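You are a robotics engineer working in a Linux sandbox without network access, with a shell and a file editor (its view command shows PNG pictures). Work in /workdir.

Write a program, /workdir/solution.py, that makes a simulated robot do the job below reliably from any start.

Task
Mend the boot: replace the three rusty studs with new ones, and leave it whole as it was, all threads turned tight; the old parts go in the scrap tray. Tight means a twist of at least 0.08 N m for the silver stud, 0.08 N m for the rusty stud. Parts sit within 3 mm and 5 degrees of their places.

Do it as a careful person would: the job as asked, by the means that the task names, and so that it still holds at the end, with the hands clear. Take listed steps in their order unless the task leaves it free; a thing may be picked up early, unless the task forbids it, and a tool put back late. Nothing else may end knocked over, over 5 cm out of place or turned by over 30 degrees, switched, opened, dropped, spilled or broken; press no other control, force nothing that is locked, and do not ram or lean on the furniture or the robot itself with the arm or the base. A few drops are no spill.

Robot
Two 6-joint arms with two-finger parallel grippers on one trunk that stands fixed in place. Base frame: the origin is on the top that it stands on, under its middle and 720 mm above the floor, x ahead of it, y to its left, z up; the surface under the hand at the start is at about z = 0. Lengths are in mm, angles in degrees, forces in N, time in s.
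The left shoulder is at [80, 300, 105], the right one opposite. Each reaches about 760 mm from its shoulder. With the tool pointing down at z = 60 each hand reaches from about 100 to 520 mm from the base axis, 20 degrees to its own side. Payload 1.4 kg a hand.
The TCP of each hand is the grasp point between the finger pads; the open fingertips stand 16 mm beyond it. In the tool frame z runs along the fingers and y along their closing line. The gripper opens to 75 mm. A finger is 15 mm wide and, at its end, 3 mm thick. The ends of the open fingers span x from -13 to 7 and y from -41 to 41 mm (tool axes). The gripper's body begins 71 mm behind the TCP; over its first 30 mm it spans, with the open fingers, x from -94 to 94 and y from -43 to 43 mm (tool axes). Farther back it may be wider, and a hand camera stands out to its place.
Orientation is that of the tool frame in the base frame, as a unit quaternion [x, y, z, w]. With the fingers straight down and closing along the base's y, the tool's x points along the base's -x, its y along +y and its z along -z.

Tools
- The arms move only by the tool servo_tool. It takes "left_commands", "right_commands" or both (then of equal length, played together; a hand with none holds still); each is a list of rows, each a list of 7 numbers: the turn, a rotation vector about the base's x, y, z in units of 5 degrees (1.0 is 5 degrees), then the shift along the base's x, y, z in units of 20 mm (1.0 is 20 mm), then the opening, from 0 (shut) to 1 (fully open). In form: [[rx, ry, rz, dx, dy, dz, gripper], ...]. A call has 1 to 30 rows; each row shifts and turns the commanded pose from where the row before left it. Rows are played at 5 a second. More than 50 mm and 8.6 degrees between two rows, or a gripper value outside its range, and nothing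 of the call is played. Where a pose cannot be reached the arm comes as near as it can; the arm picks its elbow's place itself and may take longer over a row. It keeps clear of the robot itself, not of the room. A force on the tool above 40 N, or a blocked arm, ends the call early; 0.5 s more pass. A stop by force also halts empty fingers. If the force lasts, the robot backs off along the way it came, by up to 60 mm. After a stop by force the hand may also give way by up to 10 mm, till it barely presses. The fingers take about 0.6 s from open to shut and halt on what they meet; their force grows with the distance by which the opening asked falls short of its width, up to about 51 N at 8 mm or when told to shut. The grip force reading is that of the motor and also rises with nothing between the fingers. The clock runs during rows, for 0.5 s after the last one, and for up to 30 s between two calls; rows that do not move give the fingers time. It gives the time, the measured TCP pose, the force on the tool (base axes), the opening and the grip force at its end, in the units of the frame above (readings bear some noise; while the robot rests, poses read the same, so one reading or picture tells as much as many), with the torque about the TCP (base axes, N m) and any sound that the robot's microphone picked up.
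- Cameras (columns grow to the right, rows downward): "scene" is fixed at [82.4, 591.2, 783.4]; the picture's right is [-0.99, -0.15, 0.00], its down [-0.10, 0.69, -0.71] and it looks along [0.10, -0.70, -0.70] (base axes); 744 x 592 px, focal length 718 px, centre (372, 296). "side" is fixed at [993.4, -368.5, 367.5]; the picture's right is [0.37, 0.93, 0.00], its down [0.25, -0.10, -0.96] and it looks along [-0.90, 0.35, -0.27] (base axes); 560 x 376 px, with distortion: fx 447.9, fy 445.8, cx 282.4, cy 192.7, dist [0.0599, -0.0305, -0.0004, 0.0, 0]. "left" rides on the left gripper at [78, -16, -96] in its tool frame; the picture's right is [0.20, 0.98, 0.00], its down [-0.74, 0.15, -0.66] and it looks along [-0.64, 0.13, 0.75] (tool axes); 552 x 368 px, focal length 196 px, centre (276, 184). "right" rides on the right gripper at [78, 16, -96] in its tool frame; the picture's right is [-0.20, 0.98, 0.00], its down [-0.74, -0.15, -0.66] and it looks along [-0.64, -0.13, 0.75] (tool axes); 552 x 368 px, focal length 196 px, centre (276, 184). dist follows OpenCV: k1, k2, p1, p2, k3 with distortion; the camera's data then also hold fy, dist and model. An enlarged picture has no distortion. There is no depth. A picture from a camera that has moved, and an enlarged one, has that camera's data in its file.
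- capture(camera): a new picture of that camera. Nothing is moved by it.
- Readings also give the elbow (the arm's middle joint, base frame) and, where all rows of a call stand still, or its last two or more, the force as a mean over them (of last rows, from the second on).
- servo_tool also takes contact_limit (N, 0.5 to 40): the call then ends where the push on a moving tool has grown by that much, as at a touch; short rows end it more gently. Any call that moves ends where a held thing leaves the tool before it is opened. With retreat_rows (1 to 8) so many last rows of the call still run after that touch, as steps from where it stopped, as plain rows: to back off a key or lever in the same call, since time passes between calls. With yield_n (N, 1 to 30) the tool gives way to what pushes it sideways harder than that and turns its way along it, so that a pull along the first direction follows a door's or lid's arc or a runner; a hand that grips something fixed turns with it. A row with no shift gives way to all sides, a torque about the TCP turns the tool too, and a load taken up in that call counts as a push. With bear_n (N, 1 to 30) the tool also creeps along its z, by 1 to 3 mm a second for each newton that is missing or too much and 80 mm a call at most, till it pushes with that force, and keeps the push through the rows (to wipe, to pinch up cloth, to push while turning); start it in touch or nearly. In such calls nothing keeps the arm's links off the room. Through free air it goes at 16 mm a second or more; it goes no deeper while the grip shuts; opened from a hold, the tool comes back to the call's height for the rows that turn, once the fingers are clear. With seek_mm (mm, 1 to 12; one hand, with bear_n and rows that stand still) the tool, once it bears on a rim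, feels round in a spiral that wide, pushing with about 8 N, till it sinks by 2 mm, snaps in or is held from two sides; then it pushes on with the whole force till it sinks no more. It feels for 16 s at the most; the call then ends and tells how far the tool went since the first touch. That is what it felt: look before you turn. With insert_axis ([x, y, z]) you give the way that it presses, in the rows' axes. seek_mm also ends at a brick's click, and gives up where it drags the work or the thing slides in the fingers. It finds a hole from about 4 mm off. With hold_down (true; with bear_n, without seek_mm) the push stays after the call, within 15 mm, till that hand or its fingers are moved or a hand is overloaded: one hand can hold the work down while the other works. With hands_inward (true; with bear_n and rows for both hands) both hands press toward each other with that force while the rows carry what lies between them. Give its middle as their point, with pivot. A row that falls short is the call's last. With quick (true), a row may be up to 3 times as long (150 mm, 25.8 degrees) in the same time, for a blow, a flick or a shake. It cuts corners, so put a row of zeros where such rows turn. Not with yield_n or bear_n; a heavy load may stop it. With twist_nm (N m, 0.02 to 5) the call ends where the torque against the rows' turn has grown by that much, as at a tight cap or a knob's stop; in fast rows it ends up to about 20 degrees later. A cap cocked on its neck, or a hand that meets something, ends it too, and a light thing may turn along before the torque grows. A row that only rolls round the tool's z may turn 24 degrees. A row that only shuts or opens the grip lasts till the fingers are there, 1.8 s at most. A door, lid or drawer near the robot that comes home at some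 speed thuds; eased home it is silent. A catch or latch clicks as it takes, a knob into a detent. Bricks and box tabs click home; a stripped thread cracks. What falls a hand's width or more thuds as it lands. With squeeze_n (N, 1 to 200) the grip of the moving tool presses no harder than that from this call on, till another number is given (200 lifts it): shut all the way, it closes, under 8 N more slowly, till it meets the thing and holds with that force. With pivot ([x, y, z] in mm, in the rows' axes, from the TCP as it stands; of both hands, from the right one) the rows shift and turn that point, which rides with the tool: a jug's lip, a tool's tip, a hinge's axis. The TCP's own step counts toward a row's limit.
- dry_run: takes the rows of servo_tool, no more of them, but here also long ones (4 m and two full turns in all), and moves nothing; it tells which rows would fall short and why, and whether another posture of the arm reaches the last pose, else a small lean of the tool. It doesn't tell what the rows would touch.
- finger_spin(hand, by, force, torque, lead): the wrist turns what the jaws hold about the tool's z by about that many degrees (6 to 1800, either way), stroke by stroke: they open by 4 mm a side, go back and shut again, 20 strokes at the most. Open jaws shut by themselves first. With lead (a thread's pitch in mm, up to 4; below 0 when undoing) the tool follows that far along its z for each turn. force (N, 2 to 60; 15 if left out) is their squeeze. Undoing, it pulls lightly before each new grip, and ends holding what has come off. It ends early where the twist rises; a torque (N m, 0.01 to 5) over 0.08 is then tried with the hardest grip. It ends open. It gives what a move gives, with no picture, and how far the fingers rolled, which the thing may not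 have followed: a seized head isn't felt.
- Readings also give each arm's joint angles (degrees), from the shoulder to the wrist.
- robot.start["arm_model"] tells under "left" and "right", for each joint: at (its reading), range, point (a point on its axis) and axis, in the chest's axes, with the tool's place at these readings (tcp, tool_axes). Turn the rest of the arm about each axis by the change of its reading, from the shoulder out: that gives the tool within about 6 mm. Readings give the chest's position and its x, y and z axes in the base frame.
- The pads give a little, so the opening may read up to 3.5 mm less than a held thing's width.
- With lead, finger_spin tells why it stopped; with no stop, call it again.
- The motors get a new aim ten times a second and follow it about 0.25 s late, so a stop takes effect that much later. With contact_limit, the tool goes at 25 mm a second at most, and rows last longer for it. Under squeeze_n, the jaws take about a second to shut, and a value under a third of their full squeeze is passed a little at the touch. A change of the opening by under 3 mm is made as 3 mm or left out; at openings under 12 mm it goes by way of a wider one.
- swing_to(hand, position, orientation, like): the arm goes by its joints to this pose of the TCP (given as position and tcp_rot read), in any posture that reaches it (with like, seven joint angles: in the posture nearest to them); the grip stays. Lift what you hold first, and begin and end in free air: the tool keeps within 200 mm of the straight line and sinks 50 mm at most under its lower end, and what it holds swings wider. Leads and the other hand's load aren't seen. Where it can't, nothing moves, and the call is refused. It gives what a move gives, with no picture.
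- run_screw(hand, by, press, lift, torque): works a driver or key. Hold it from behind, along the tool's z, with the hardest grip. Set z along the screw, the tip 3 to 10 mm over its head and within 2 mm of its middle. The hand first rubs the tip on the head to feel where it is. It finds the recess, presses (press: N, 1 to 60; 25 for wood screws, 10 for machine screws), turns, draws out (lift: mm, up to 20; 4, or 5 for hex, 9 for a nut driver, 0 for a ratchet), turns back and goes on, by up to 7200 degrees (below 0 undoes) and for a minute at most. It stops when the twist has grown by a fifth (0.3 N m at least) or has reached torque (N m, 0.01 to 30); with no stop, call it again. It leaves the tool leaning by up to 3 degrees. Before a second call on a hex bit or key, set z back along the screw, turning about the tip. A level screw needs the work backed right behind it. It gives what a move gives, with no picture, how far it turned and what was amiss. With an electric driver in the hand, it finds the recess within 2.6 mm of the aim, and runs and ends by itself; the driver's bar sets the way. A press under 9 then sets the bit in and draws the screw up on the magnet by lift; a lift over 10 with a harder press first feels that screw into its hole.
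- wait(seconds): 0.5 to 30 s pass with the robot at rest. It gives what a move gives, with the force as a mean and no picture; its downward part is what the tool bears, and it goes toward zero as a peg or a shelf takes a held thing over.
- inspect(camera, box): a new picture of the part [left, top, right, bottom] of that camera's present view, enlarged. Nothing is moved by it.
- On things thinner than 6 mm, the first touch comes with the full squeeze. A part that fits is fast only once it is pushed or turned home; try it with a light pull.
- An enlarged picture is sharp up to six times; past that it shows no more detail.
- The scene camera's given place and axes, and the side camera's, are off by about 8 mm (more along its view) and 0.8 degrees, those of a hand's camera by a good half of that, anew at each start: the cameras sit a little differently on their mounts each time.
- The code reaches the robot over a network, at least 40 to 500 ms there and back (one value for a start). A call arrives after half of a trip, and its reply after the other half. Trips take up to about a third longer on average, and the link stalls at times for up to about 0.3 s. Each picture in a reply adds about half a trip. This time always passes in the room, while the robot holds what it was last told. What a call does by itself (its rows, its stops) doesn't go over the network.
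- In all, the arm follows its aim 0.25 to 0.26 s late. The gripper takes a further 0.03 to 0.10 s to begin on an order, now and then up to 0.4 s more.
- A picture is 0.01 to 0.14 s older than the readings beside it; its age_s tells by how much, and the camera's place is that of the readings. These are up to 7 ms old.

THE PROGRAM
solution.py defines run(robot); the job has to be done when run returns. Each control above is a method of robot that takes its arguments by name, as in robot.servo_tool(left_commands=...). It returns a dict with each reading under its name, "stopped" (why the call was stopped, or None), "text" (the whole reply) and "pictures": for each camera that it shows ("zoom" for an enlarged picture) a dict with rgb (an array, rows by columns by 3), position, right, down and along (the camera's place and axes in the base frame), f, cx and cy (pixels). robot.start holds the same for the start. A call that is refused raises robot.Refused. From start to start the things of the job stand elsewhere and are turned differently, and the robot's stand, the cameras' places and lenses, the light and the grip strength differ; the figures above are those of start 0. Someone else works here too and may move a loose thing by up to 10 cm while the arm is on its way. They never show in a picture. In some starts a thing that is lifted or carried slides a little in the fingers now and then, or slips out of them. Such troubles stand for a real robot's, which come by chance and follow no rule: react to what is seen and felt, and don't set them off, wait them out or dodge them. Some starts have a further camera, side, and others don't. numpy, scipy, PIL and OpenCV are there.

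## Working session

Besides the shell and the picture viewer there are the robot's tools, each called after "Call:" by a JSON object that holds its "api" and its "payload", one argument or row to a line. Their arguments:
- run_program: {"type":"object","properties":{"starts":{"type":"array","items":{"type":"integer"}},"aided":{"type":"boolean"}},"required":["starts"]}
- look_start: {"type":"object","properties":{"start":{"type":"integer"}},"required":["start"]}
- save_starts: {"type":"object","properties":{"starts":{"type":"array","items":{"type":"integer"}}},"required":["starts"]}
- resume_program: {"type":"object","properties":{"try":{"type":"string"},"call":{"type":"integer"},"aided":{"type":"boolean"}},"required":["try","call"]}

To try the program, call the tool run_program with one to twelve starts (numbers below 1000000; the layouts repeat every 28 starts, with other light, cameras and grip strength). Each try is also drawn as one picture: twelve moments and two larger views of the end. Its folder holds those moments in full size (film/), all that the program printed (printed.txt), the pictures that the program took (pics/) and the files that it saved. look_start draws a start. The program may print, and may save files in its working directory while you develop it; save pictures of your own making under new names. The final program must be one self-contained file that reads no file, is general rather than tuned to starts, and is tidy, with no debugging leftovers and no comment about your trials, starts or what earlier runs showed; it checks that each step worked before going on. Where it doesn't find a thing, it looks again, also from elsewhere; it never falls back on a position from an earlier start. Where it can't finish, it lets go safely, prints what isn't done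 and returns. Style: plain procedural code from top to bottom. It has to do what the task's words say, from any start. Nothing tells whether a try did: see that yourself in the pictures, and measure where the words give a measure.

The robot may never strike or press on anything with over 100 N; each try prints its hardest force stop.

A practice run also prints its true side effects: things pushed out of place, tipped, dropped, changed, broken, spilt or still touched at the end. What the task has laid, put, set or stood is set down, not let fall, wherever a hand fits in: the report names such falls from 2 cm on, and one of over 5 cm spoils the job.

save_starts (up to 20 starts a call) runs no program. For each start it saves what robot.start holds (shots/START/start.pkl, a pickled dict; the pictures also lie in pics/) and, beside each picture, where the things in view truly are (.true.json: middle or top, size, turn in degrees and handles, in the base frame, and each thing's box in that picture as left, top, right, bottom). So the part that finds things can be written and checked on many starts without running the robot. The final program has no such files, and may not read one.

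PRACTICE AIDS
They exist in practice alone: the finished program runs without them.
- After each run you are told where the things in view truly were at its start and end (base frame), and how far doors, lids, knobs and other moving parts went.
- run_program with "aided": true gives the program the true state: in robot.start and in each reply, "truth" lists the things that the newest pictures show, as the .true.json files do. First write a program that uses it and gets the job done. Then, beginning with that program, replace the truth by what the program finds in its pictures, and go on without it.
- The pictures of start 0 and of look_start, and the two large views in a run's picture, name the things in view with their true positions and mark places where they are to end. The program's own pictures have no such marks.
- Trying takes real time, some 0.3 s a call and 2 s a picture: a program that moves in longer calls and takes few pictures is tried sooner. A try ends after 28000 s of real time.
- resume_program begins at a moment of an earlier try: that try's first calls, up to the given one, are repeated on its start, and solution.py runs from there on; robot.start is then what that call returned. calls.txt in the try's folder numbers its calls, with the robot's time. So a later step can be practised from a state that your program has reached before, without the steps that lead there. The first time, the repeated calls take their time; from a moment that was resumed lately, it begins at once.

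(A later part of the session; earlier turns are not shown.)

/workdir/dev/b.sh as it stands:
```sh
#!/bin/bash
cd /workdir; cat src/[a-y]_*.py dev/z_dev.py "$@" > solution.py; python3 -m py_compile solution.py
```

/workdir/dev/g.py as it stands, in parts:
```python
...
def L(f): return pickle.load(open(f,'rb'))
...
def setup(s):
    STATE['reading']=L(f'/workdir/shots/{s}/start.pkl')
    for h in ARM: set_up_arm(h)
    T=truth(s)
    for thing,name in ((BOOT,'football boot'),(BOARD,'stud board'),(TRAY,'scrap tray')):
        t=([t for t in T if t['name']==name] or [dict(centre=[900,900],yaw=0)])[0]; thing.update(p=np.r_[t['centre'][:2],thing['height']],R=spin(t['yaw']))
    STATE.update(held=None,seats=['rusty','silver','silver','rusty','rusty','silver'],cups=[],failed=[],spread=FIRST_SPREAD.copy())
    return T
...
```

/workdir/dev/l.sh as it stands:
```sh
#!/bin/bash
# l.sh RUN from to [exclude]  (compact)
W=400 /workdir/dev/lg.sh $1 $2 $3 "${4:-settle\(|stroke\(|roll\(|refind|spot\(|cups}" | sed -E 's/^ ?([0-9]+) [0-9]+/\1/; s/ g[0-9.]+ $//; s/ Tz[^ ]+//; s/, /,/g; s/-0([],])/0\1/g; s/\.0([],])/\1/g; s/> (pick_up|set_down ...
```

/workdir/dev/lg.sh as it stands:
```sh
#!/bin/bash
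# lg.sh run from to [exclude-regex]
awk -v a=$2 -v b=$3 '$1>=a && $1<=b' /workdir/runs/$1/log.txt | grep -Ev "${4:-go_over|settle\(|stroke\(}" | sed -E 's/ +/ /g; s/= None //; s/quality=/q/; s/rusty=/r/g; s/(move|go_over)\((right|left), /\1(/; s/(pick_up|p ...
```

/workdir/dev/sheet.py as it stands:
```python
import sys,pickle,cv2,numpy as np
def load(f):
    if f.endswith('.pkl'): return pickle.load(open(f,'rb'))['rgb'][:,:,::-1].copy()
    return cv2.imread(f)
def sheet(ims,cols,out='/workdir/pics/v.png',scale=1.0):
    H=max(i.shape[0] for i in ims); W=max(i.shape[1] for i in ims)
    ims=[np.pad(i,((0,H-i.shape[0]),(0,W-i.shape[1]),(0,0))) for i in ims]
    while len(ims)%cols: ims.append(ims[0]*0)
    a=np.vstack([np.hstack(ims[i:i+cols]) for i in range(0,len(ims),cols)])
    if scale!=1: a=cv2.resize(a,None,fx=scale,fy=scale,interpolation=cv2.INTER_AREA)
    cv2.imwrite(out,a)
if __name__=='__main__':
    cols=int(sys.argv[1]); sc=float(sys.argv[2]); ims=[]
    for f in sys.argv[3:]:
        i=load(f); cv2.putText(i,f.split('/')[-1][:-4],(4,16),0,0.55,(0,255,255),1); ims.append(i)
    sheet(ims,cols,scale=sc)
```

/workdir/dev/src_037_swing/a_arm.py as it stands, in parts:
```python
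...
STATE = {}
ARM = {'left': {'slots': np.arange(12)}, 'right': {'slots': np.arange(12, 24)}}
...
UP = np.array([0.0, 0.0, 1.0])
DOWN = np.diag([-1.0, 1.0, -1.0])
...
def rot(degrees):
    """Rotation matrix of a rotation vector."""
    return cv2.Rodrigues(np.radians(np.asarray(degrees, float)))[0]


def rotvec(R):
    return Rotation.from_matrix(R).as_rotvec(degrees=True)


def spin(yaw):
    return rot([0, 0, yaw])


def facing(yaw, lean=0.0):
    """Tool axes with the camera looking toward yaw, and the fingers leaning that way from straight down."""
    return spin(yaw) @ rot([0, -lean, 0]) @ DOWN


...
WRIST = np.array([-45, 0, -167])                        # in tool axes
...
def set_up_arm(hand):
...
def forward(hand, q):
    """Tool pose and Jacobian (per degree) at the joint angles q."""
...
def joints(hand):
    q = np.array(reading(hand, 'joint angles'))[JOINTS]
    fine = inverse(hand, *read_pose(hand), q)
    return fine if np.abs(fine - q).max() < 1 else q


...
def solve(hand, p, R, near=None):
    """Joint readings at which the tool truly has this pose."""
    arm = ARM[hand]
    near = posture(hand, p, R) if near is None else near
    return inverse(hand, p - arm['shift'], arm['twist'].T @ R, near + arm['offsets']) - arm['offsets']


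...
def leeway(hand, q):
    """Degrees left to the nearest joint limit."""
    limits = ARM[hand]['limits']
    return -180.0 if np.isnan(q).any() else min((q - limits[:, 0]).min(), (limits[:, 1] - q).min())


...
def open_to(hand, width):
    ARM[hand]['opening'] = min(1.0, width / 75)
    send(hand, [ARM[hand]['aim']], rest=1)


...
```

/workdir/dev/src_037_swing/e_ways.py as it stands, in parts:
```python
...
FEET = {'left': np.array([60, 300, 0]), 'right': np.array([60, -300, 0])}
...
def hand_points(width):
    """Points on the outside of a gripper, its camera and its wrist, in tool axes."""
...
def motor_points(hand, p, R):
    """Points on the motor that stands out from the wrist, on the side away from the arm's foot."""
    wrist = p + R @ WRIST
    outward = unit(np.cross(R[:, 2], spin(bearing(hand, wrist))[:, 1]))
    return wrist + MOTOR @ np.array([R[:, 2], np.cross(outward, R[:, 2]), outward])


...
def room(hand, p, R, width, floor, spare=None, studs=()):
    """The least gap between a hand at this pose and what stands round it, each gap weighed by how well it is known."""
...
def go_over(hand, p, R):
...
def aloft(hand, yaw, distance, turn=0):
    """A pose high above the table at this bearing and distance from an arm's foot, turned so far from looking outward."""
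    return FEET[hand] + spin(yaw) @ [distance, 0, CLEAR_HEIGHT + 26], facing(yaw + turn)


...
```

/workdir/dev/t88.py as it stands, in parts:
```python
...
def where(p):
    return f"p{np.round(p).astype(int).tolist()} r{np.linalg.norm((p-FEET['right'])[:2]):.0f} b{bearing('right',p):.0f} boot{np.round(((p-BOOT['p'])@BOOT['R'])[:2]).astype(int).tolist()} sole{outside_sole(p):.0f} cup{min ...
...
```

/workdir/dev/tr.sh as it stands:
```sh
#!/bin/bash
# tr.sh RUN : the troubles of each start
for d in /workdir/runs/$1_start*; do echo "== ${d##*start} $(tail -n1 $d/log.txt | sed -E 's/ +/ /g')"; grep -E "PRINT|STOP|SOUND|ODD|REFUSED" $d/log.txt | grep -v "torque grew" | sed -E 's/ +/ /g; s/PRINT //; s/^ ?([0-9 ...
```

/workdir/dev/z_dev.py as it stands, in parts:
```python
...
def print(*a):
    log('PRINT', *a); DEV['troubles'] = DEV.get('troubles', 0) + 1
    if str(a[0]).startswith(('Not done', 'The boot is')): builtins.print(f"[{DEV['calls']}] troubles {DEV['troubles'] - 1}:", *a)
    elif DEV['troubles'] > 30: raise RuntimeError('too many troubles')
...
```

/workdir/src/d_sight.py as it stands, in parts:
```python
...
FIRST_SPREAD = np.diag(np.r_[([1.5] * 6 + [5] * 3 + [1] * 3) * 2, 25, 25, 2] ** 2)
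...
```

Call:
{"api": "run_program", "payload": {
  "starts": [467,462,466,461],
  "aided": true
}}

```text
start 467: the program ran to its end; ended at 3456 s after 1902 calls; force stops 0; side effects: none; picture: runs/040_start467/film.png
truly, at the start (base frame, mm): football boot middle [131.0, 11.0, 57.0], turned -96.0 degrees; silver stud middle [239.0, -259.0, 17.0], turned -174.0 degrees; silver stud middle [162.0, 107.0, 120.0], turned -96.0 degrees; silver stud middle [99.0, -11.0, 120.0], turned -96.0 degrees; silver stud middle [314.0, -169.0, 9.0], turned 53.0 degrees; silver stud middle [269.0, -155.0, 9.0], turned -65.0 degrees; silver stud middle [149.0, -73.0, 120.0], turned -96.0 degrees; rusty stud middle [120.0, 111.0, 120.0], turned -96.0 degrees; rusty stud middle [159.0, -17.0, 120.0], turned -96.0 degrees; rusty stud middle [97.0, -68.0, 120.0], turned -96.0 degrees; scrap tray top [318.0, -326.0, 12.0], turned -91.0 degrees; black right sandal middle [366.0, 310.0, 40.0], turned 136.0 degrees; scrap tray middle [318.0, -326.0, 19.0], turned -91.0 degrees; stud board middle [278.0, -326.0, 9.0], turned -91.0 degrees; black sandal sole middle [529.0, -332.0, 15.0], turned -99.0 degrees; steel pump dish middle [580.0, 292.0, 95.0], slid to -0.0 (shut 0.0, open 6.0)
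truly, at the end (base frame, mm): football boot middle [131.0, 11.0, 57.0], turned -96.0 degrees; silver stud middle [120.0, 111.0, 120.0], turned 175.0 degrees; silver stud middle [163.0, 107.0, 120.0], turned -96.0 degrees; silver stud middle [98.0, -10.0, 120.0], turned -96.0 degrees; silver stud middle [226.0, -496.0, 10.0], turned -64.0 degrees; silver stud middle [158.0, -17.0, 120.0], turned -75.0 degrees; silver stud middle [148.0, -73.0, 120.0], turned -96.0 degrees; rusty stud middle [278.0, -315.0, 21.0], turned 92.0 degrees; rusty stud middle [313.0, -318.0, 21.0], turned 37.0 degrees; rusty stud middle [314.0, -362.0, 21.0], turned 88.0 degrees; scrap tray top [318.0, -326.0, 12.0], turned -90.0 degrees; stud board middle [278.0, -326.0, 9.0], turned -90.0 degrees; scrap tray middle [318.0, -326.0, 19.0], turned -90.0 degrees; black right sandal middle [366.0, 310.0, 40.0], turned 136.0 degrees; cream brush cup middle [260.0, -520.0, 48.0], turned -90.0 degrees; sponge middle [400.0, -560.0, 16.0]
truly, parts that move: steel pump dish slides from 0 (shut) to 6 (open) mm: -0 at the start, -0 to -0 on the way, -0 at the end
[1902] troubles 12: Not done: seat 5 has no tight new stud

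start 462: the program ran to its end; ended at 1502 s after 823 calls; force stops 0; side effects: none; picture: runs/040_start462/film.png
truly, at the start (base frame, mm): football boot middle [171.0, 33.0, 57.0], turned -103.0 degrees; silver stud middle [335.0, -344.0, 17.0], turned 147.0 degrees; silver stud middle [214.0, 124.0, 120.0], turned -103.0 degrees; silver stud middle [136.0, 15.0, 120.0], turned -103.0 degrees; silver stud middle [397.0, -139.0, 9.0], turned -92.0 degrees; silver stud middle [279.0, -194.0, 17.0], turned 161.0 degrees; silver stud middle [179.0, -52.0, 120.0], turned -103.0 degrees; rusty stud middle [172.0, 134.0, 120.0], turned -103.0 degrees; rusty stud middle [195.0, 2.0, 120.0], turned -103.0 degrees; rusty stud middle [128.0, -41.0, 120.0], turned -103.0 degrees; scrap tray top [428.0, -305.0, 12.0], turned 99.0 degrees; scrap tray middle [428.0, -305.0, 19.0], turned 99.0 degrees; stud board middle [394.0, -248.0, 9.0], turned -84.0 degrees; black right sandal middle [416.0, 360.0, 40.0], turned 136.0 degrees; pale blue toothbrush middle [415.0, 191.0, 7.0], turned 95.0 degrees; cream brush cup middle [310.0, -470.0, 48.0], turned -90.0 degrees
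truly, at the end (base frame, mm): football boot middle [171.0, 33.0, 57.0], turned -103.0 degrees; silver stud middle [172.0, 134.0, 120.0], turned -174.0 degrees; silver stud middle [214.0, 124.0, 120.0], turned -103.0 degrees; silver stud middle [136.0, 16.0, 120.0], turned -103.0 degrees; silver stud middle [195.0, 2.0, 120.0], turned -111.0 degrees; silver stud middle [128.0, -41.0, 120.0], turned -93.0 degrees; silver stud middle [178.0, -52.0, 120.0], turned -103.0 degrees; rusty stud middle [422.0, -318.0, 21.0], turned 44.0 degrees; rusty stud middle [409.0, -271.0, 24.0], turned 120.0 degrees; rusty stud middle [447.0, -330.0, 21.0], turned 87.0 degrees; scrap tray top [429.0, -305.0, 12.0], turned 99.0 degrees; cream brush cup middle [310.0, -470.0, 48.0], turned -90.0 degrees; stud board middle [394.0, -248.0, 9.0], turned -84.0 degrees; scrap tray middle [429.0, -305.0, 19.0], turned 99.0 degrees; black right sandal middle [416.0, 360.0, 40.0], turned 136.0 degrees; sponge middle [450.0, -510.0, 16.0]
[823] troubles 0: The boot is mended.

start 466: the program ran to its end; ended at 1589 s after 1084 calls; force stops 0; side effects: none; picture: runs/040_start466/film.png
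truly, at the start (base frame, mm): football boot middle [134.0, 44.0, 57.0], turned -94.0 degrees; silver stud middle [371.0, -158.0, 9.0], turned 105.0 degrees; silver stud middle [163.0, 141.0, 120.0], turned -94.0 degrees; silver stud middle [103.0, 22.0, 120.0], turned -94.0 degrees; silver stud middle [223.0, -154.0, 9.0], turned 134.0 degrees; silver stud middle [210.0, -192.0, 9.0], turned -47.0 degrees; silver stud middle [155.0, -39.0, 120.0], turned -94.0 degrees; rusty stud middle [120.0, 144.0, 120.0], turned -94.0 degrees; rusty stud middle [163.0, 17.0, 120.0], turned -94.0 degrees; rusty stud middle [103.0, -36.0, 120.0], turned -94.0 degrees; scrap tray top [356.0, -320.0, 12.0], turned 11.0 degrees; scrap tray middle [356.0, -320.0, 19.0], turned 11.0 degrees; black right sandal middle [416.0, 360.0, 40.0], turned 136.0 degrees; stud board middle [327.0, -274.0, 9.0], turned -95.0 degrees; pale blue toothbrush middle [415.0, 191.0, 7.0], turned 95.0 degrees; cream brush cup middle [310.0, -470.0, 48.0], turned -90.0 degrees
truly, at the end (base frame, mm): football boot middle [133.0, 44.0, 57.0], turned -95.0 degrees; silver stud middle [101.0, -35.0, 120.0], turned 25.0 degrees; silver stud middle [163.0, 141.0, 120.0], turned -95.0 degrees; silver stud middle [102.0, 22.0, 120.0], turned -95.0 degrees; silver stud middle [120.0, 144.0, 120.0], turned -132.0 degrees; silver stud middle [161.0, 17.0, 120.0], turned -172.0 degrees; silver stud middle [153.0, -39.0, 120.0], turned -95.0 degrees; rusty stud middle [356.0, -321.0, 21.0], turned -73.0 degrees; rusty stud middle [305.0, -324.0, 21.0], turned 118.0 degrees; rusty stud middle [390.0, -323.0, 21.0], turned 28.0 degrees; scrap tray top [356.0, -320.0, 12.0], turned 11.0 degrees; scrap tray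 middle [356.0, -320.0, 19.0], turned 11.0 degrees; stud board middle [327.0, -274.0, 9.0], turned -95.0 degrees; cream brush cup middle [310.0, -470.0, 48.0], turned -90.0 degrees; black right sandal middle [416.0, 360.0, 40.0], turned 136.0 degrees; sponge middle [450.0, -510.0, 16.0]
truly, parts that move: steel pump dish slides from 0 (shut) to 6 (open) mm: -0 at the start, -0 to -0 on the way, -0 at the end
[1084] troubles 0: The boot is mended.

start 461: the program ran to its end; ended at 1630 s after 1089 calls; force stops 0; side effects: none; picture: runs/040_start461/film.png
truly, at the start (base frame, mm): football boot middle [165.0, -2.0, 57.0], turned -78.0 degrees; silver stud middle [245.0, -339.0, 17.0], turned 172.0 degrees; silver stud middle [165.0, 99.0, 120.0], turned -78.0 degrees; silver stud middle [141.0, -32.0, 120.0], turned -78.0 degrees; silver stud middle [444.0, -260.0, 9.0], turned 141.0 degrees; silver stud middle [334.0, -205.0, 9.0], turned -75.0 degrees; silver stud middle [208.0, -76.0, 120.0], turned -78.0 degrees; rusty stud middle [123.0, 90.0, 120.0], turned -78.0 degrees; rusty stud middle [200.0, -19.0, 120.0], turned -78.0 degrees; rusty stud middle [157.0, -87.0, 120.0], turned -78.0 degrees; scrap tray top [370.0, -380.0, 12.0], turned -114.0 degrees; black right sandal middle [416.0, 260.0, 40.0], turned 136.0 degrees; scrap tray middle [370.0, -380.0, 19.0], turned -114.0 degrees; stud board middle [347.0, -372.0, 9.0], turned -114.0 degrees; cotton swab middle [568.0, 389.0, 27.0], turned -74.0 degrees; cotton swab middle [565.0, 396.0, 23.0], turned -99.0 degrees
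truly, at the end (base frame, mm): football boot middle [162.0, 0.0, 57.0], turned -77.0 degrees; silver stud middle [118.0, 91.0, 120.0], turned -156.0 degrees; silver stud middle [160.0, 101.0, 120.0], turned -77.0 degrees; silver stud middle [138.0, -30.0, 120.0], turned -77.0 degrees; silver stud middle [155.0, -85.0, 120.0], turned 145.0 degrees; silver stud middle [196.0, -17.0, 120.0], turned 112.0 degrees; silver stud middle [206.0, -73.0, 120.0], turned -77.0 degrees; rusty stud middle [380.0, -377.0, 21.0], turned 118.0 degrees; rusty stud middle [349.0, -414.0, 24.0], turned 106.0 degrees; rusty stud middle [372.0, -335.0, 24.0], turned 7.0 degrees; scrap tray top [370.0, -380.0, 12.0], turned -114.0 degrees; stud board middle [347.0, -372.0, 9.0], turned -114.0 degrees; scrap tray middle [370.0, -380.0, 19.0], turned -114.0 degrees; cream brush cup middle [310.0, -570.0, 48.0], turned -90.0 degrees; black right sandal middle [416.0, 260.0, 40.0], turned 136.0 degrees; cotton swab middle [568.0, 389.0, 27.0], turned -74.0 degrees
truly, parts that move: steel pump dish slides from 0 (shut) to 6 (open) mm: -0 at the start, -0 to -0 on the way, -0 at the end
[1089] troubles 4: The boot is mended.
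```

```bash
cd /workdir; W=260 dev/tr.sh 040
```

```text
== 461 1089 1630 END real 2338 cpu 163
337 ODD ["right hand out of reach, approached as far as the arm can: row 25 (row 25: the arm would meet the robot's body; short by 14.0 mm and 0.0 degrees)"]
338 put_in: the right hand could not go where it was sent
370 put_in: a stud is not where it was seen
480 put_in: the stud sits badly in the fingers
559 STOP stopped in row 1 (right hand): the held thing left the tool; the commanded pose is now the measured one
559 put_in: stopped in row 1 (right hand): the held thing left the tool; the commanded pose is now the measured one
1089 The boot is mended.
== 462  823 1502 END real 2154 cpu 109
823 The boot is mended.
== 466 1084 1589 END real 2259 cpu 78
1084 The boot is mended.
== 467 1902 3456 END real 4940 cpu 1150
403 ODD ["right hand out of reach, approached as far as the arm can: row 1 (row 1: the arm would meet the robot's body; short by 5.0 mm and 1.0 degrees)"]
404 put_in: the right hand could not go where it was sent
439 ODD ["right hand out of reach, approached as far as the arm can: row 1 (row 1: the arm would meet the robot's body; short by 9.0 mm and 0.0 degrees)"]
440 put_in: the right hand could not go where it was sent
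725 put_in: the stud sits badly in the fingers
749 STOP stopped in row 5 (right hand): the held thing left the tool; the commanded pose is now the measured one
749 SOUND ['heard: thud']
749 put_in: stopped in row 5 (right hand): the held thing left the tool; the commanded pose is now the measured one
962 put_in: a stud is not where it was seen
1148 put_in: no loose new stud is to be seen where it can be gripped
   also 1318
1366 put_in: the fingers did not get round a stud
1516 put_in: no loose new stud is to be seen where it can be gripped
1553 put_in: the fingers did not get round a stud
1717 put_in: no loose new stud is to be seen where it can be gripped
   also 1899
1902 Not done: seat 5 has no tight new stud
```

```bash
cd /workdir; W=210 dev/l.sh 040_start467 378 441 "settle\(|stroke\(|roll\(|refind|spot\(|cups|shut" | tail -48; echo; W=210 dev/l.sh 040_start461 330 338 | tail -8
```

```text
404 PRINT put_in: the right hand could not go where it was sent
404 > put_in(0)
404 > find_loose()
405 go_over([200,-300,181],<y0 z[0,0,-1]>) -> r [201.6,-299.9,179.3] <y-0 z[0.13,0.01,-0.99]> F[1.1,0,0.5] w29.4
407 lying_stud = {p=[262.1,-150.8,8.5] R=<y-155 z[-0.91,-0.42,-0.03]> q0.56 high=-0.10 rFalse} TRUE silver [269,-155,9] yaw-65.0 tilt90 z[0,17] 
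408 go_over([246,-162.7,181],<y36 z[0,0,-1]>) -> r [246.5,-161.6,180.9] <y37 z[0.03,0.02,-1]> F[1.1,-0.5,-1] w29.4
410 lying_stud = {p=[261.1,-152.1,9.6] R=<y-155 z[-0.91,-0.42,-0.02]> q0.51 high=1.05 rFalse} TRUE silver [269,-155,9] yaw-65.0 tilt90 z[0,17] 
410 < find_loose = {p=[261.1,-152.1,9.6] R=<y-155 z[-0.91,-0.42,-0.02]> q0.51 high=1.05 rFalse drift=[0,0,1] stays=False} 
410 > pick_up
410 plan_grip = ([258,-153.5,21.4],<y25 z[0.19,0.09,-0.98]>,31) 
412 go_over([258,-153.5,61.4],<y25 z[0.19,0.09,-0.98]>) -> r [256.8,-152.9,62.6] <y25 z[0.19,0.09,-0.98]> F[-0.6,0.3,1.5] w29.4
413 lying_stud = {p=[260.8,-152.4,6.8] R=<y-154 z[-0.9,-0.43,-0.05]> q0.61 high=-1.89 rFalse} TRUE silver [269,-155,9] yaw-65.0 tilt90 z[0,17] 
413 plan_grip = ([257.7,-153.9,18.5],<y26 z[0.19,0.09,-0.98]>,31) 
414 move([257.7,-153.9,38.5],<y26 z[0.19,0.09,-0.98]>) -> r [256.5,-153,37.9] <y25 z[0.18,0.08,-0.98]> F[0.5,1.3,0.6] w29.4
415 lying_stud = {p=[260.5,-152.2,7.2] R=<y-155 z[-0.9,-0.43,-0.06]> q0.64 high=-1.51 rFalse} TRUE silver [269,-155,9] yaw-65.0 tilt90 z[0,17] 
415 plan_grip = ([257.4,-153.7,18.9],<y25 z[0.19,0.09,-0.98]>,31) 
417 move([257.4,-153.7,32.9],<y25 z[0.19,0.09,-0.98]>) -> r [259.1,-154.2,32.5] <y25 z[0.19,0.09,-0.98]> F[1.7,1.6,1] w29.4
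419 move([257.4,-153.7,18.9],<y25 z[0.19,0.09,-0.98]>) -> r [256.3,-154.7,17] <y25 z[0.19,0.09,-0.98]> F[0.9,0.7,1.3] w29.4
421 move([256,-155.1,40.6],<y25 z[0.19,0.09,-0.98]>) -> r [255.9,-155.5,39.1] <y25 z[0.19,0.09,-0.98]> F[-1.5,-0.8,-2.4] w18.3
422 measure_held() = pic ([-2.5,0.1,10.9],<y-181 z[0.98,-0.01,-0.18]>) world ([260.1,-153.4,29],<y-154 z[-0.9,-0.44,-0.03]>)TRUE silver [269,-156,31] yaw-64.0 tilt90 z[22,40] 
422 plan_standing(0) 
422 > lay_down()
423 go_over([197.9,-324.3,181],<y-10 z[0,0,-1]>) -> r [198.9,-325.4,181.6] <y-10 z[0.13,-0.02,-0.99]> F[1.8,1.5,1.8] w18.3
425 measure_held() = pic ([-2.3,0.1,10.7],<y-181 z[0.98,-0.01,-0.19]>) world ([202.6,-325.9,171.3],<y-189 z[-0.99,0.16,0.05]>)TRUE silver [206,-328,173] yaw-100.0 tilt86 z[163,182] 
425 plan_laying(([150,-455.9,0],[197.9,-184.3,0],[160,-473.2,0],[213.2,-171.4,0],[172.5,-494.9,0],[232.4,-155.4,0],[197.7,-295.4,18],[197.4,-345.4,18]),([191.6,-663.2,13],[349.1,-105.2,13],[233.6,-256.7,13],[20
426 go_over([194.7,-348,72],<y41 z[0.1,0.09,-0.99]>) -> r [193.5,-347.2,72] <y41 z[0.09,0.09,-0.99]> F[1.7,0.4,2.6] w18.3
426 > set_down
427 move([194.7,-348,45],<y41 z[0.1,0.09,-0.99]>) -> r [193.9,-349.5,44.6] <y41 z[0.09,0.09,-0.99]> F[-1.2,1.2,0.5] w18.3
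428 move([194.7,-348,40],<y41 z[0.1,0.09,-0.99]>) -> r [195.6,-348.9,41.2] <y41 z[0.11,0.09,-0.99]> F[0.1,-1.6,2.2] w18.3
429 move([194.7,-348,36.5],<y41 z[0.1,0.09,-0.99]>) -> r [194.5,-348.7,36.4] <y41 z[0.11,0.09,-0.99]> F[-0.7,-0.8,0.4] w18.3
430 move([194.7,-348,33],<y41 z[0.1,0.09,-0.99]>) -> r [194.7,-348.6,35.9] <y41 z[0.11,0.09,-0.99]> F[-0.4,-1.1,6.5] w18.3
431 move([194.7,-348,29.5],<y41 z[0.1,0.09,-0.99]>) -> r [194.4,-349,35.6] <y41 z[0.11,0.09,-0.99]> F[-2.3,1.2,9.8] w18.3
432 move([194.4,-349,34.6],<y41 z[0.1,0.09,-0.99]>) -> r [194.6,-349.5,36.1] <y41 z[0.11,0.08,-0.99]> F[-0.7,0.8,2.5] w18.3
434 move([194.9,-349.4,61.5],<y41 z[0.1,0.09,-0.99]>) -> r [195.5,-349.4,61.9] <y41 z[0.12,0.08,-0.99]> F[-0.2,0.2,-1.6] w29.4
434 < set_down = ([197.3,-347,25.8],<y-138 z[-0.74,-0.67,0.05]>) 
435 lying_stud = {p=[197.2,-346.9,26.2] R=<y-138 z[-0.75,-0.66,-0.06]> q0.64 high=-0.55 rFalse} TRUE silver [205,-350,27] yaw-49.0 tilt90 z[18,35] 
435 < lay_down = {p=[197.2,-346.9,26.2] R=<y-138 z[-0.75,-0.66,-0.06]> rFalse laid=True q0.64 high=-0.55 drift=[0,0,-0.6]} 
435 > pick_up
435 plan_grip = ([190.8,-352.6,35.4],<y-138 z[0.46,0.41,-0.79]>,31.00) 
437 go_over([190.8,-352.6,75.4],<y-138 z[0.46,0.41,-0.79]>) -> r [189.9,-353.7,76.4] <y-138 z[0.46,0.41,-0.79]> F[1.1,0,1.2] w29.4
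438 lying_stud = {p=[201,-343.9,28.9] R=<y-138 z[-0.75,-0.67,-0.05]> q0.57 high=2.20 rFalse} TRUE silver [205,-350,27] yaw-49.0 tilt90 z[18,35] 
438 plan_grip = ([194.6,-349.5,38.1],<y-138 z[0.46,0.41,-0.79]>,31.00) 
439 ODD ["right hand out of reach,approached as far as the arm can: row 1 (row 1: the arm would meet the robot's body; short by 9.0 mm and 0.0 degrees)"]
440 reset right [2.3,1.8,3.8,-6.6,-1.3,2.7] -> [0.1,0.1,-0.1,0.1,0,0] moved [-0.1,-0.2,-0.1] 
440 PRINT put_in: the right hand could not go where it was sent
440 > put_in(0)
440 > find_loose()
441 go_over([200,-300,181],<y0 z[0,0,-1]>) -> r [201.7,-300,179.6] <y-0 z[0.13,0,-0.99]> F[-0.4,-0.6,-0.6] w29.4

335 < lay_down = {p=[158.3,-471.3,9.4] R=<y-192 z[-0.98,0.22,-0.04]> rFalse laid=True q0.57 high=0.69 drift=[0,0,0.7]} 
335 > pick_up
335 plan_grip = ([150.3,-469.5,18.8],<y-193 z[0.58,-0.13,-0.8]>,31.00) 
337 ODD ["right hand out of reach,approached as far as the arm can: row 25 (row 25: the arm would meet the robot's body; short by 14.0 mm and 0.0 degrees)"]
338 reset right [0.4,2.3,3.5,-5.5,-0.3,0.3] -> [-0.1,-0.3,0.1,-0.1,0,0.1] moved [0.3,0.4,-0.3] 
338 PRINT put_in: the right hand could not go where it was sent
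338 > put_in(0)
338 > find_loose()
```

```bash
cd /workdir; f=$(grep -l dry_run dev/e*.py); echo $f; cat $f | head -50; ls runs/026*; cat dev/g.py | head -30
```

```text
dev/e18.py dev/e19.py
import re
def odd(r): return ' | '.join(l[:200] for l in r['text'].split('\n') if not re.match(r'(time|left_|right_|chest)', l) and 'joints allow' not in l)
def main(robot):
    STATE.update(robot=robot, reading=robot.start, seats=['unknown'] * len(SEATS), spread=FIRST_SPREAD.copy(), held=None, cups=[], tried=[])
    for hand in ARM: set_up_arm(hand)
    h = 'right'
    def go(q, n=4, **o):
        p, R, _ = forward(h, np.array(q, float)); p0, R0 = ARM[h]['aim']; t = rotvec(R @ R0.T)
        n = max(n, int(np.linalg.norm(p - p0) / 20) + 1, int(np.linalg.norm(t) / 6) + 1)
        send(h, [(p0 + (p - p0) * i / n, rot(t * i / n) @ R0) for i in range(1, n + 1)], rest=2, **o)
        builtins.print(q, '->', np.round(joints(h) - q, 2).tolist(), odd(STATE['reading']))
    def sync():
        q, t = joints(h), STATE['reading']['time']
        call('swing_to', hand=h, position=reading(h, 'position'), orientation=reading(h, 'tcp_rot'), like=reading(h, 'joint angles'))
        ARM[h]['aim'] = forward(h, q)[:2]
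        builtins.print('sync', round(STATE['reading']['time'] - t, 1), np.round(joints(h) - q, 2).tolist(), reading(h, 'grip_width'), odd(STATE['reading']))
    open_to(h, 31)
    go([0, 0, 88, 80, 90, 0]); go([0, 0, 88, 99, 90, 0], 10); sync(); go([0, 0, 88, 80, 90, 0]); go([10, 10, 80, 70, 90, 0]); go([0, 0, 88, 80, 90, 0])
    sync(); sync()
    go([0, 0, 88, 80, 90, 0])
    for v in VIEWS + [(-10, 140), (-10, 200), (0, 110), (40, 120), (-60, 120)]:
        p, R, _ = forward(h, leaning(h, *aloft(h, *v))); p0, R0 = ARM[h]['aim']
        r = call('dry_run', right_commands=[np.r_[rotvec(R @ R0.T) / 5, (p - p0) / 20, 0.4].tolist()])
        builtins.print(v, r['text'][:200].replace('\n', ' '), [k for k in r if k not in ('text',)][:5] if v == VIEWS[0] else '')


def main(robot):
    import re
    STATE.update({'robot': robot, 'reading': robot.start, 'seats': ['unknown'] * 6, 'spread': FIRST_SPREAD.copy(), 'held': None, 'cups': []})
    for hand in ARM: set_up_arm(hand)
    go_over('right', *aloft('right', -20, 200))
    open_to('right', 31)
    rng = np.random.default_rng(1); out = []
    p0, R0 = ARM['right']['aim']
    while len(out) < 900:
        b, r = rng.uniform(-75, 75), rng.uniform(70, 240)
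        yaw = b + rng.uniform(-170, 170); lean = rng.choice([0, -15, -38, -46, 15, 25]); side = rng.choice([0, 0, 15, -15])
        R = spin(yaw) @ rot([side, -lean, 0]) @ DOWN
        p = np.r_[60, -300, 0] + spin(b) @ [r, 0, 0]
        qs = [solve('right', p + UP * z, R) for z in (100, 10)]
        if min(leeway('right', q) for q in qs) < 1.5: continue
        path = between('right', joints('right'), qs[0])
        path = [path[i] for i in np.unique(np.linspace(0, len(path) - 1, 12).round().astype(int))]
        aims = [(p0, R0)] + [forward('right', q)[:2] for q in path] + [(p + UP * z, R) for z in range(90, 5, -10)]
        rows = [np.r_[rotvec(b_[1] @ a[1].T) / 5, (b_[0] - a[0]) / 20, 0.41].tolist() for a, b_ in zip(aims, aims[1:])]
        try: t = robot.dry_run(right_commands=rows)['text']
        except robot.Refused as e: t = 'REFUSED ' + str(e)
        out.append(dict(p=p, R=R, n=len(path), text=t, b=b, r=r, yaw=yaw, lean=lean, side=side))
    pickle.dump(out, open('probe.pkl', 'wb'))
calls.txt
film
film.png
log.txt
pics
printed.txt
probe.pkl
solution.py
st
import sys,glob,json,pickle,time; sys.path.insert(0,'/workdir/dev')
from sheet import sheet
for f in sorted(glob.glob('/workdir/src/[a-y]_*.py')): exec(compile(open(f).read(), f, 'exec'))
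np.set_printoptions(precision=2, suppress=True, linewidth=200)
def L(f): return pickle.load(open(f,'rb'))
def truth(s):
    T={}
    for f in glob.glob(f'/workdir/shots/{s}/pics/*.true.json'):
        d=json.load(open(f)); d=d if isinstance(d,list) else d.get('things',d)
        for t in d:
            if 'centre' in t: T[(t['name'],tuple(t['centre']))]=t
    return list(T.values())
def setup(s):
    STATE['reading']=L(f'/workdir/shots/{s}/start.pkl')
    for h in ARM: set_up_arm(h)
    T=truth(s)
    for thing,name in ((BOOT,'football boot'),(BOARD,'stud board'),(TRAY,'scrap tray')):
        t=([t for t in T if t['name']==name] or [dict(centre=[900,900],yaw=0)])[0]; thing.update(p=np.r_[t['centre'][:2],thing['height']],R=spin(t['yaw']))
    STATE.update(held=None,seats=['rusty','silver','silver','rusty','rusty','silver'],cups=[],failed=[],spread=FIRST_SPREAD.copy())
    return T
def draw(pic, E, im=None, col=(0, 255, 0), k=1):
    if im is None:
        im = (255 * (pic['rgb'][:, :, ::-1] / 255.) ** 0.75).astype(np.uint8)
        if k != 1: im = cv2.resize(im, None, fx=k, fy=k, interpolation=cv2.INTER_CUBIC)
    for u in project(pic, E[:, :3]) * k: cv2.circle(im, (int(u[0]), int(u[1])), 1 if k > 1 else 0, col, -1)
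    return im
def _live(x):
    if isinstance(x, dict): return {k: _live(v) for k, v in x.items()}
    if isinstance(x, tuple) and len(x) == 2 and isinstance(x[0], str) and x[0] == 'FUNC': return globals().get(x[1])
    return x
```

```bash
cd /workdir/dev; cat > t90.py <<'E'
from g import *
import re,collections
setup(0)
D=L(glob.glob('/workdir/runs/026*/probe.pkl')[0])
print(collections.Counter(re.sub(r'[\d.]+','N',d['text'])[:150] for d in D).most_common(5))
rows=[]
for d in D:
    m=re.findall(r'row (\d+): the arm would meet',d['text'])
    first=min(map(int,m)) if m else 99
    if first<=d['n']: continue
    for i,z in enumerate(range(90,5,-10)):
        k=d['n']+1+i
        if k>first: break
        p=d['p']+UP*z; q=solve('right',p,d['R']); w=p+d['R']@WRIST
        rows.append(np.r_[k==first,np.hypot(*(w-FEET['right'])[:2]),w[2],q,d['r'],z,d['lean'],room('right',p,d['R'],31,0) if k==first else 0])
rows=np.array(rows); bad=rows[rows[:,0]==1]; ok=rows[rows[:,0]==0]
print(len(bad),len(ok)); np.set_printoptions(precision=0)
print('wr wz q1..q6 r z lean room'); b=bad[bad[:,-1]>0]; print(len(b)); print(b[np.argsort(b[:,1])][:,1:].round().astype(int)[:25])
print('ok with wrist r<160,z<185', ((ok[:,1]<160)&(ok[:,2]<185)).sum())
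for p,yaw,z in (((194.6,-349.5,67),-138,.79),((150.3,-469.5,73),-193,.8)):
    R=facing(yaw,-np.degrees(np.arccos(z))); print(solve('right',np.array(p),R), np.array(p)+R@WRIST)
print(ARM['right']['limits'].T)
E
python t90.py
```

```text
[('every row is in reach', 628), ("right hand would fall short: row N, N, N, N, N, N, N, N, N, N (row N: the arm would meet the robot's body; short by N mm and N degrees; no clear postu", 79), ("right hand would fall short: row N, N, N, N, N, N, N (row N: the arm would meet the robot's body; short by N mm and N degrees; no clear posture reache", 37), ("right hand would fall short: row N, N, N, N, N, N, N, N, N (row N: the arm would meet the robot's body; short by N mm and N degrees; no clear posture ", 26), ("right hand would fall short: row N, N, N, N, N, N, N, N (row N: the arm would meet the robot's body; short by N mm and N degrees; no clear posture rea", 24)]
162 6106
wr wz q1..q6 r z lean room
43
[[  95  205   48  -44  152   67   61 -112  132   40   25    0]
 [  99  185   63  -50  159   47   74  -63  151   20   25    1]
 [ 106  230  -26  -41  145   71   65  -80  115   60   25    0]
 [ 107  243   -3  -40  142   76  105   81  107   70   15    0]
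 [ 107  194   28  -37  152   67  128  -88  172   90  -38    1]
 [ 108  227   19  -38  145   74   90  106  127   60    0    0]
 [ 114  223   54  -39  146   66  103   60  114   50   15    0]
 [ 114  207  -47  -36  148   67   90 -105  133   40    0    2]
 [ 116  203   -1  -39  151   60  102   55  116   30   15    0]
 [ 117  237   95  -36  142   74   90  -89  124   70    0    3]
 [ 123  164 -113  -30  156   52   44   93  198   80  -46    4]
 [ 123  190   97  -32  151   60  105  -94  155   40  -15    4]
 [ 124  193   54  -31  150   64  105  100  124   20   15    4]
 [ 125  217   86  -33  145   68   90  -82  126   50    0    4]
 [ 126  227   -8  -34  143   71   90  -51  103   60    0    0]
 [ 127  257   -5  -34  136   77   90    5   82   90    0    3]
 [ 130  193  -70  -34  151   54   78  -54  130   20   15    3]
 [ 131  174  -77  -22  150   68   55   64  151   70  -38    4]
 [ 133  154   89  -24  156   51  136  -86  196   70  -46    0]
 [ 133  257   22  -32  135   77   90    5   89   90    0    4]
 [ 135  139  -82  -14  155   58   44   83  182   60  -46    3]
 [ 135  257  -50  -32  135   76   90  -21   95   90    0    3]
 [ 138  210   95  -26  144   71  103  -57  117   60  -15    3]
 [ 138  225  -44  -27  141   75  118   77  110   60   25    2]
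 [ 140  164   90  -19  151   62  134  -70  178   80  -46    4]]
ok with wrist r<160,z<185 443
[-77. -16. 148.  69.  58.  55.] [  92. -442.  171.]
[-107.  -24.  149.   57.   53.   86.] [  18. -439.  180.]
[[-147.  -87.    3.  -87.    3. -117.]
 [ 172.  117.  174.   87.  177.  117.]]
```

```bash
cd /workdir/dev; cat >> t90.py <<'E'
print('--- wrist radius bins: bad / ok   (only poses that room() allows)')
rows=[]
for d in D:
    m=re.findall(r'row (\d+): the arm would meet',d['text'])
    first=min(map(int,m)) if m else 99
    if first<=d['n']: continue
    for i,z in enumerate(range(90,5,-10)):
        k=d['n']+1+i; p=d['p']+UP*z; w=p+d['R']@WRIST; wr=np.hypot(*(w-FEET['right'])[:2])
        if wr<220:
            pts=np.vstack([p+hand_points(31)@d['R'].T]); gap=np.where(pts[:,2]<170,np.hypot(*(pts-FEET['right'])[:,:2].T),999).min()
            if gap>60: rows.append([k>=first,wr,w[2],gap,d['lean'],solve('right',p,d['R'])[2],abs(solve('right',p,d['R'])[4]-90)])
rows=np.array(rows); pickle.dump(rows,open('/tmp/rows.pkl','wb'))
for lo in range(100,200,10):
    print(lo,' | '.join('%3d/%3d'%(((s:=rows[(rows[:,1]>=lo)&(rows[:,1]<lo+10)&(rows[:,2]>=z)&(rows[:,2]<z+30)])[:,0]==1).sum(),(s[:,0]==0).sum()) for z in range(70,280,30)))
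print('gap bins'); 
for lo in range(60,140,10): s=rows[(rows[:,3]>=lo)&(rows[:,3]<lo+10)]; print(lo,int(s[:,0].sum()),len(s),end=';  ')
E
python t90.py | sed -n '/---/,$p'
```

```text
--- wrist radius bins: bad / ok   (only poses that room() allows)
100   1/  2 |   2/  9 |   3/  9 |   9/ 16 |  10/ 18 |   6/ 21 |   0/ 11
110   0/  5 |   0/ 14 |   0/ 16 |   6/ 22 |  10/ 21 |   3/ 26 |   0/ 13
120   2/  3 |   4/  8 |   4/ 13 |   9/ 44 |   7/ 62 |   2/ 63 |   1/ 24
130   4/  0 |  11/ 16 |  12/ 25 |  10/ 45 |   6/ 43 |   3/ 42 |   2/ 21
140   1/  2 |   6/ 19 |   8/ 28 |   8/ 64 |   6/ 70 |   3/ 69 |   0/ 26
150   1/  3 |   3/ 11 |   4/ 15 |   4/ 65 |   4/ 85 |   1/ 93 |   0/ 33
160   2/  6 |   5/ 31 |   4/ 41 |   1/ 66 |   1/ 59 |   0/ 59 |   0/ 19
170   0/  6 |   0/ 33 |   0/ 53 |   2/101 |   5/100 |   4/ 92 |   0/ 30
180   3/  7 |   9/ 41 |   9/ 52 |   0/110 |   2/108 |   0/105 |   0/ 40
190   0/  9 |   0/ 24 |   0/ 36 |   0/ 88 |   0/110 |   0/ 99 |   0/ 37
gap bins
60 85 450;  70 77 504;  80 54 484;  90 17 458;  100 0 431;  110 0 370;  120 0 316;  130 0 281;  
```

```bash
cd /workdir/dev; cat > t91.py <<'E'
from g import *
setup(0)
def gaps(p,R):
    pts=np.vstack([p+hand_points(31)@R.T]); r=np.hypot(*(pts-FEET['right'])[:,:2].T); i=np.where(pts[:,2]<170,r,999).argmin()
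    m=motor_points('right',p,R); return r[i].round(),hand_points(31)[i].round(),pts[i].round(),np.hypot(*(m-FEET['right'])[:,:2].T).min().round()
for p,yaw,z in (((194.6,-349.5,67),-138,.79),((150.3,-469.5,73),-193,.8),((194.6,-349.5,38),-138,.79),((150.3,-469.5,19),-193,.8)):
    R=facing(yaw,-np.degrees(np.arccos(z))); print(gaps(np.array(p),R))
E
python t91.py; cd ..; W=170 dev/l.sh 040_start467 399 403 | tail -4
```

```text
(np.float64(84.0), array([  -7.,  -43., -100.]), array([ 116., -363.,  141.]), np.float64(176.0))
(np.float64(102.0), array([ -85.,  -43., -100.]), array([  35., -399.,  102.]), np.float64(188.0))
(np.float64(84.0), array([  -7.,  -43., -100.]), array([ 116., -363.,  112.]), np.float64(176.0))
(np.float64(102.0), array([ -85.,  -43., -100.]), array([  35., -399.,   48.]), np.float64(188.0))
401 go_over([191,-387.3,76.6],<y-152 z[0.54,0.29,-0.79]>) -> r [191.5,-385.9,77] <y-152 z[0.54,0.29,-0.79]> F[1.4,1.3,1.1] w29.4
402 lying_stud = {p=[198.8,-383.2,30.1] R=<y-151 z[-0.87,-0.49,0.02]> q0.62 high=3.56 rFalse} TRUE silver [202,-389,27] yaw-62.0 tilt90 z[18,35] 
402 plan_grip = ([191.4,-387.3,39.4],<y-151 z[0.54,0.3,-0.79]>,31.00) 
403 ODD ["right hand out of reach,approached as far as the arm can: row 1 (row 1: the arm would meet the robot's body; short by 5.0 mm and 1.0 degrees)"]
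```

```bash
cd /workdir; cat > dev/e23.py <<'E'


def main(robot):
    import re
    STATE.update({'robot': robot, 'reading': robot.start, 'seats': ['unknown'] * 6, 'spread': FIRST_SPREAD.copy(), 'held': None, 'cups': [], 'failed': []})
    for hand in ARM: set_up_arm(hand)
    go_over('right', *aloft('right', -20, 200))
    open_to('right', 31)
    rng = np.random.default_rng(int(abs(robot.start['right_position'][0]) * 10)); out = []
    p0, R0 = ARM['right']['aim']
    while len(out) < 900:
        b, z = rng.uniform(-70, 50), rng.uniform(10, 85)
        yaw = b + rng.uniform(-180, 180); lean = rng.choice([0, 12, -12, -25, -36, -38, -42, -46, 25, 36]); side = rng.choice([0, 0, 0, 12, -12])
        R = spin(yaw) @ rot([side, -lean, 0]) @ DOWN
        ps = [FEET['right'] + spin(b) @ [r, 0, z] for r in range(250, 80, -7)]
        qs = [solve('right', p, R) for p in ps]
        fine = [leeway('right', q) > 1 for q in qs]
        if not any(fine): continue
        i = fine.index(True); j = (fine + [False]).index(False, i)
        ps, qs = ps[i:j][-22:], qs[i:j][-22:]
        w = ps[-1] + R @ WRIST
        if np.hypot(*(w - FEET['right'])[:2]) > 200: continue
        path = np.linspace(joints('right'), qs[0], 9)[1:]
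        aims = [(p0, R0)] + [forward('right', q)[:2] for q in path] + [(p, R) for p in ps[1:]]
        rows = [np.r_[rotvec(b_[1] @ a[1].T) / 5, (b_[0] - a[0]) / 20, 0.41].tolist() for a, b_ in zip(aims, aims[1:])]
        try: t = robot.dry_run(right_commands=rows)['text']
        except robot.Refused as e: t = 'REFUSED ' + str(e)
        out.append(dict(ps=ps, qs=qs, R=R, n=len(path), text=t, lean=lean))
    pickle.dump(out, open('probe.pkl', 'wb'))
E
dev/b.sh dev/e23.py
```

```text
(no output)
```

Call:
{"api": "run_program", "payload": {
  "starts": [461,467],
  "aided": true
}}

```text
start 461: the program ran to its end; ended at 89 s after 902 calls; force stops 0; side effects: none; picture: runs/041_start461/film.png
truly, at the start (base frame, mm): football boot middle [165.0, -2.0, 57.0], turned -78.0 degrees; silver stud middle [245.0, -339.0, 17.0], turned 172.0 degrees; silver stud middle [165.0, 99.0, 120.0], turned -78.0 degrees; silver stud middle [141.0, -32.0, 120.0], turned -78.0 degrees; silver stud middle [444.0, -260.0, 9.0], turned 141.0 degrees; silver stud middle [334.0, -205.0, 9.0], turned -75.0 degrees; silver stud middle [208.0, -76.0, 120.0], turned -78.0 degrees; rusty stud middle [123.0, 90.0, 120.0], turned -78.0 degrees; rusty stud middle [200.0, -19.0, 120.0], turned -78.0 degrees; rusty stud middle [157.0, -87.0, 120.0], turned -78.0 degrees; scrap tray top [370.0, -380.0, 12.0], turned -114.0 degrees; black right sandal middle [416.0, 260.0, 40.0], turned 136.0 degrees; scrap tray middle [370.0, -380.0, 19.0], turned -114.0 degrees; stud board middle [347.0, -372.0, 9.0], turned -114.0 degrees; cotton swab middle [568.0, 389.0, 27.0], turned -74.0 degrees; cotton swab middle [565.0, 396.0, 23.0], turned -99.0 degrees
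truly, at the end (base frame, mm): football boot middle [165.0, -2.0, 57.0], turned -78.0 degrees; silver stud middle [245.0, -339.0, 17.0], turned 172.0 degrees; silver stud middle [165.0, 99.0, 120.0], turned -78.0 degrees; silver stud middle [141.0, -32.0, 120.0], turned -78.0 degrees; silver stud middle [444.0, -260.0, 9.0], turned 141.0 degrees; silver stud middle [334.0, -205.0, 9.0], turned -75.0 degrees; silver stud middle [208.0, -76.0, 120.0], turned -78.0 degrees; rusty stud middle [123.0, 90.0, 120.0], turned -78.0 degrees; rusty stud middle [200.0, -19.0, 120.0], turned -78.0 degrees; rusty stud middle [157.0, -87.0, 120.0], turned -78.0 degrees; scrap tray top [370.0, -380.0, 12.0], turned -114.0 degrees; black right sandal middle [416.0, 260.0, 40.0], turned 136.0 degrees; stud board middle [347.0, -372.0, 9.0], turned -114.0 degrees; scrap tray middle [370.0, -380.0, 19.0], turned -114.0 degrees; cotton swab middle [568.0, 389.0, 27.0], turned -74.0 degrees; cotton swab middle [565.0, 396.0, 23.0], turned -99.0 degrees

start 467: the program ran to its end; ended at 317 s after 902 calls; force stops 0; side effects: none; picture: runs/041_start467/film.png
truly, at the start (base frame, mm): football boot middle [131.0, 11.0, 57.0], turned -96.0 degrees; silver stud middle [239.0, -259.0, 17.0], turned -174.0 degrees; silver stud middle [162.0, 107.0, 120.0], turned -96.0 degrees; silver stud middle [99.0, -11.0, 120.0], turned -96.0 degrees; silver stud middle [314.0, -169.0, 9.0], turned 53.0 degrees; silver stud middle [269.0, -155.0, 9.0], turned -65.0 degrees; silver stud middle [149.0, -73.0, 120.0], turned -96.0 degrees; rusty stud middle [120.0, 111.0, 120.0], turned -96.0 degrees; rusty stud middle [159.0, -17.0, 120.0], turned -96.0 degrees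; rusty stud middle [97.0, -68.0, 120.0], turned -96.0 degrees; scrap tray top [318.0, -326.0, 12.0], turned -91.0 degrees; black right sandal middle [366.0, 310.0, 40.0], turned 136.0 degrees; scrap tray middle [318.0, -326.0, 19.0], turned -91.0 degrees; stud board middle [278.0, -326.0, 9.0], turned -91.0 degrees; black sandal sole middle [529.0, -332.0, 15.0], turned -99.0 degrees; steel pump dish middle [580.0, 292.0, 95.0], slid to -0.0 (shut 0.0, open 6.0)
truly, at the end (base frame, mm): football boot middle [131.0, 11.0, 57.0], turned -96.0 degrees; silver stud middle [239.0, -259.0, 17.0], turned -174.0 degrees; silver stud middle [162.0, 107.0, 120.0], turned -96.0 degrees; silver stud middle [99.0, -11.0, 120.0], turned -96.0 degrees; silver stud middle [314.0, -169.0, 9.0], turned 53.0 degrees; silver stud middle [269.0, -155.0, 9.0], turned -65.0 degrees; silver stud middle [149.0, -73.0, 120.0], turned -96.0 degrees; rusty stud middle [120.0, 111.0, 120.0], turned -96.0 degrees; rusty stud middle [159.0, -17.0, 120.0], turned -96.0 degrees; rusty stud middle [97.0, -68.0, 120.0], turned -96.0 degrees; scrap tray top [318.0, -326.0, 12.0], turned -91.0 degrees; black right sandal middle [366.0, 310.0, 40.0], turned 136.0 degrees; steel pump dish middle [580.0, 292.0, 95.0], slid to -0.0 (shut 0.0, open 6.0); stud board middle [278.0, -326.0, 9.0], turned -91.0 degrees; pale blue toothbrush middle [365.0, 141.0, 7.0], turned 95.0 degrees; steel pump collar middle [580.0, 292.0, 48.0], turned -81.0 degrees
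truly, parts that move: steel pump dish slides from 0 (shut) to 6 (open) mm: -0 at the start, -0 to -0 on the way, -0 at the end
```

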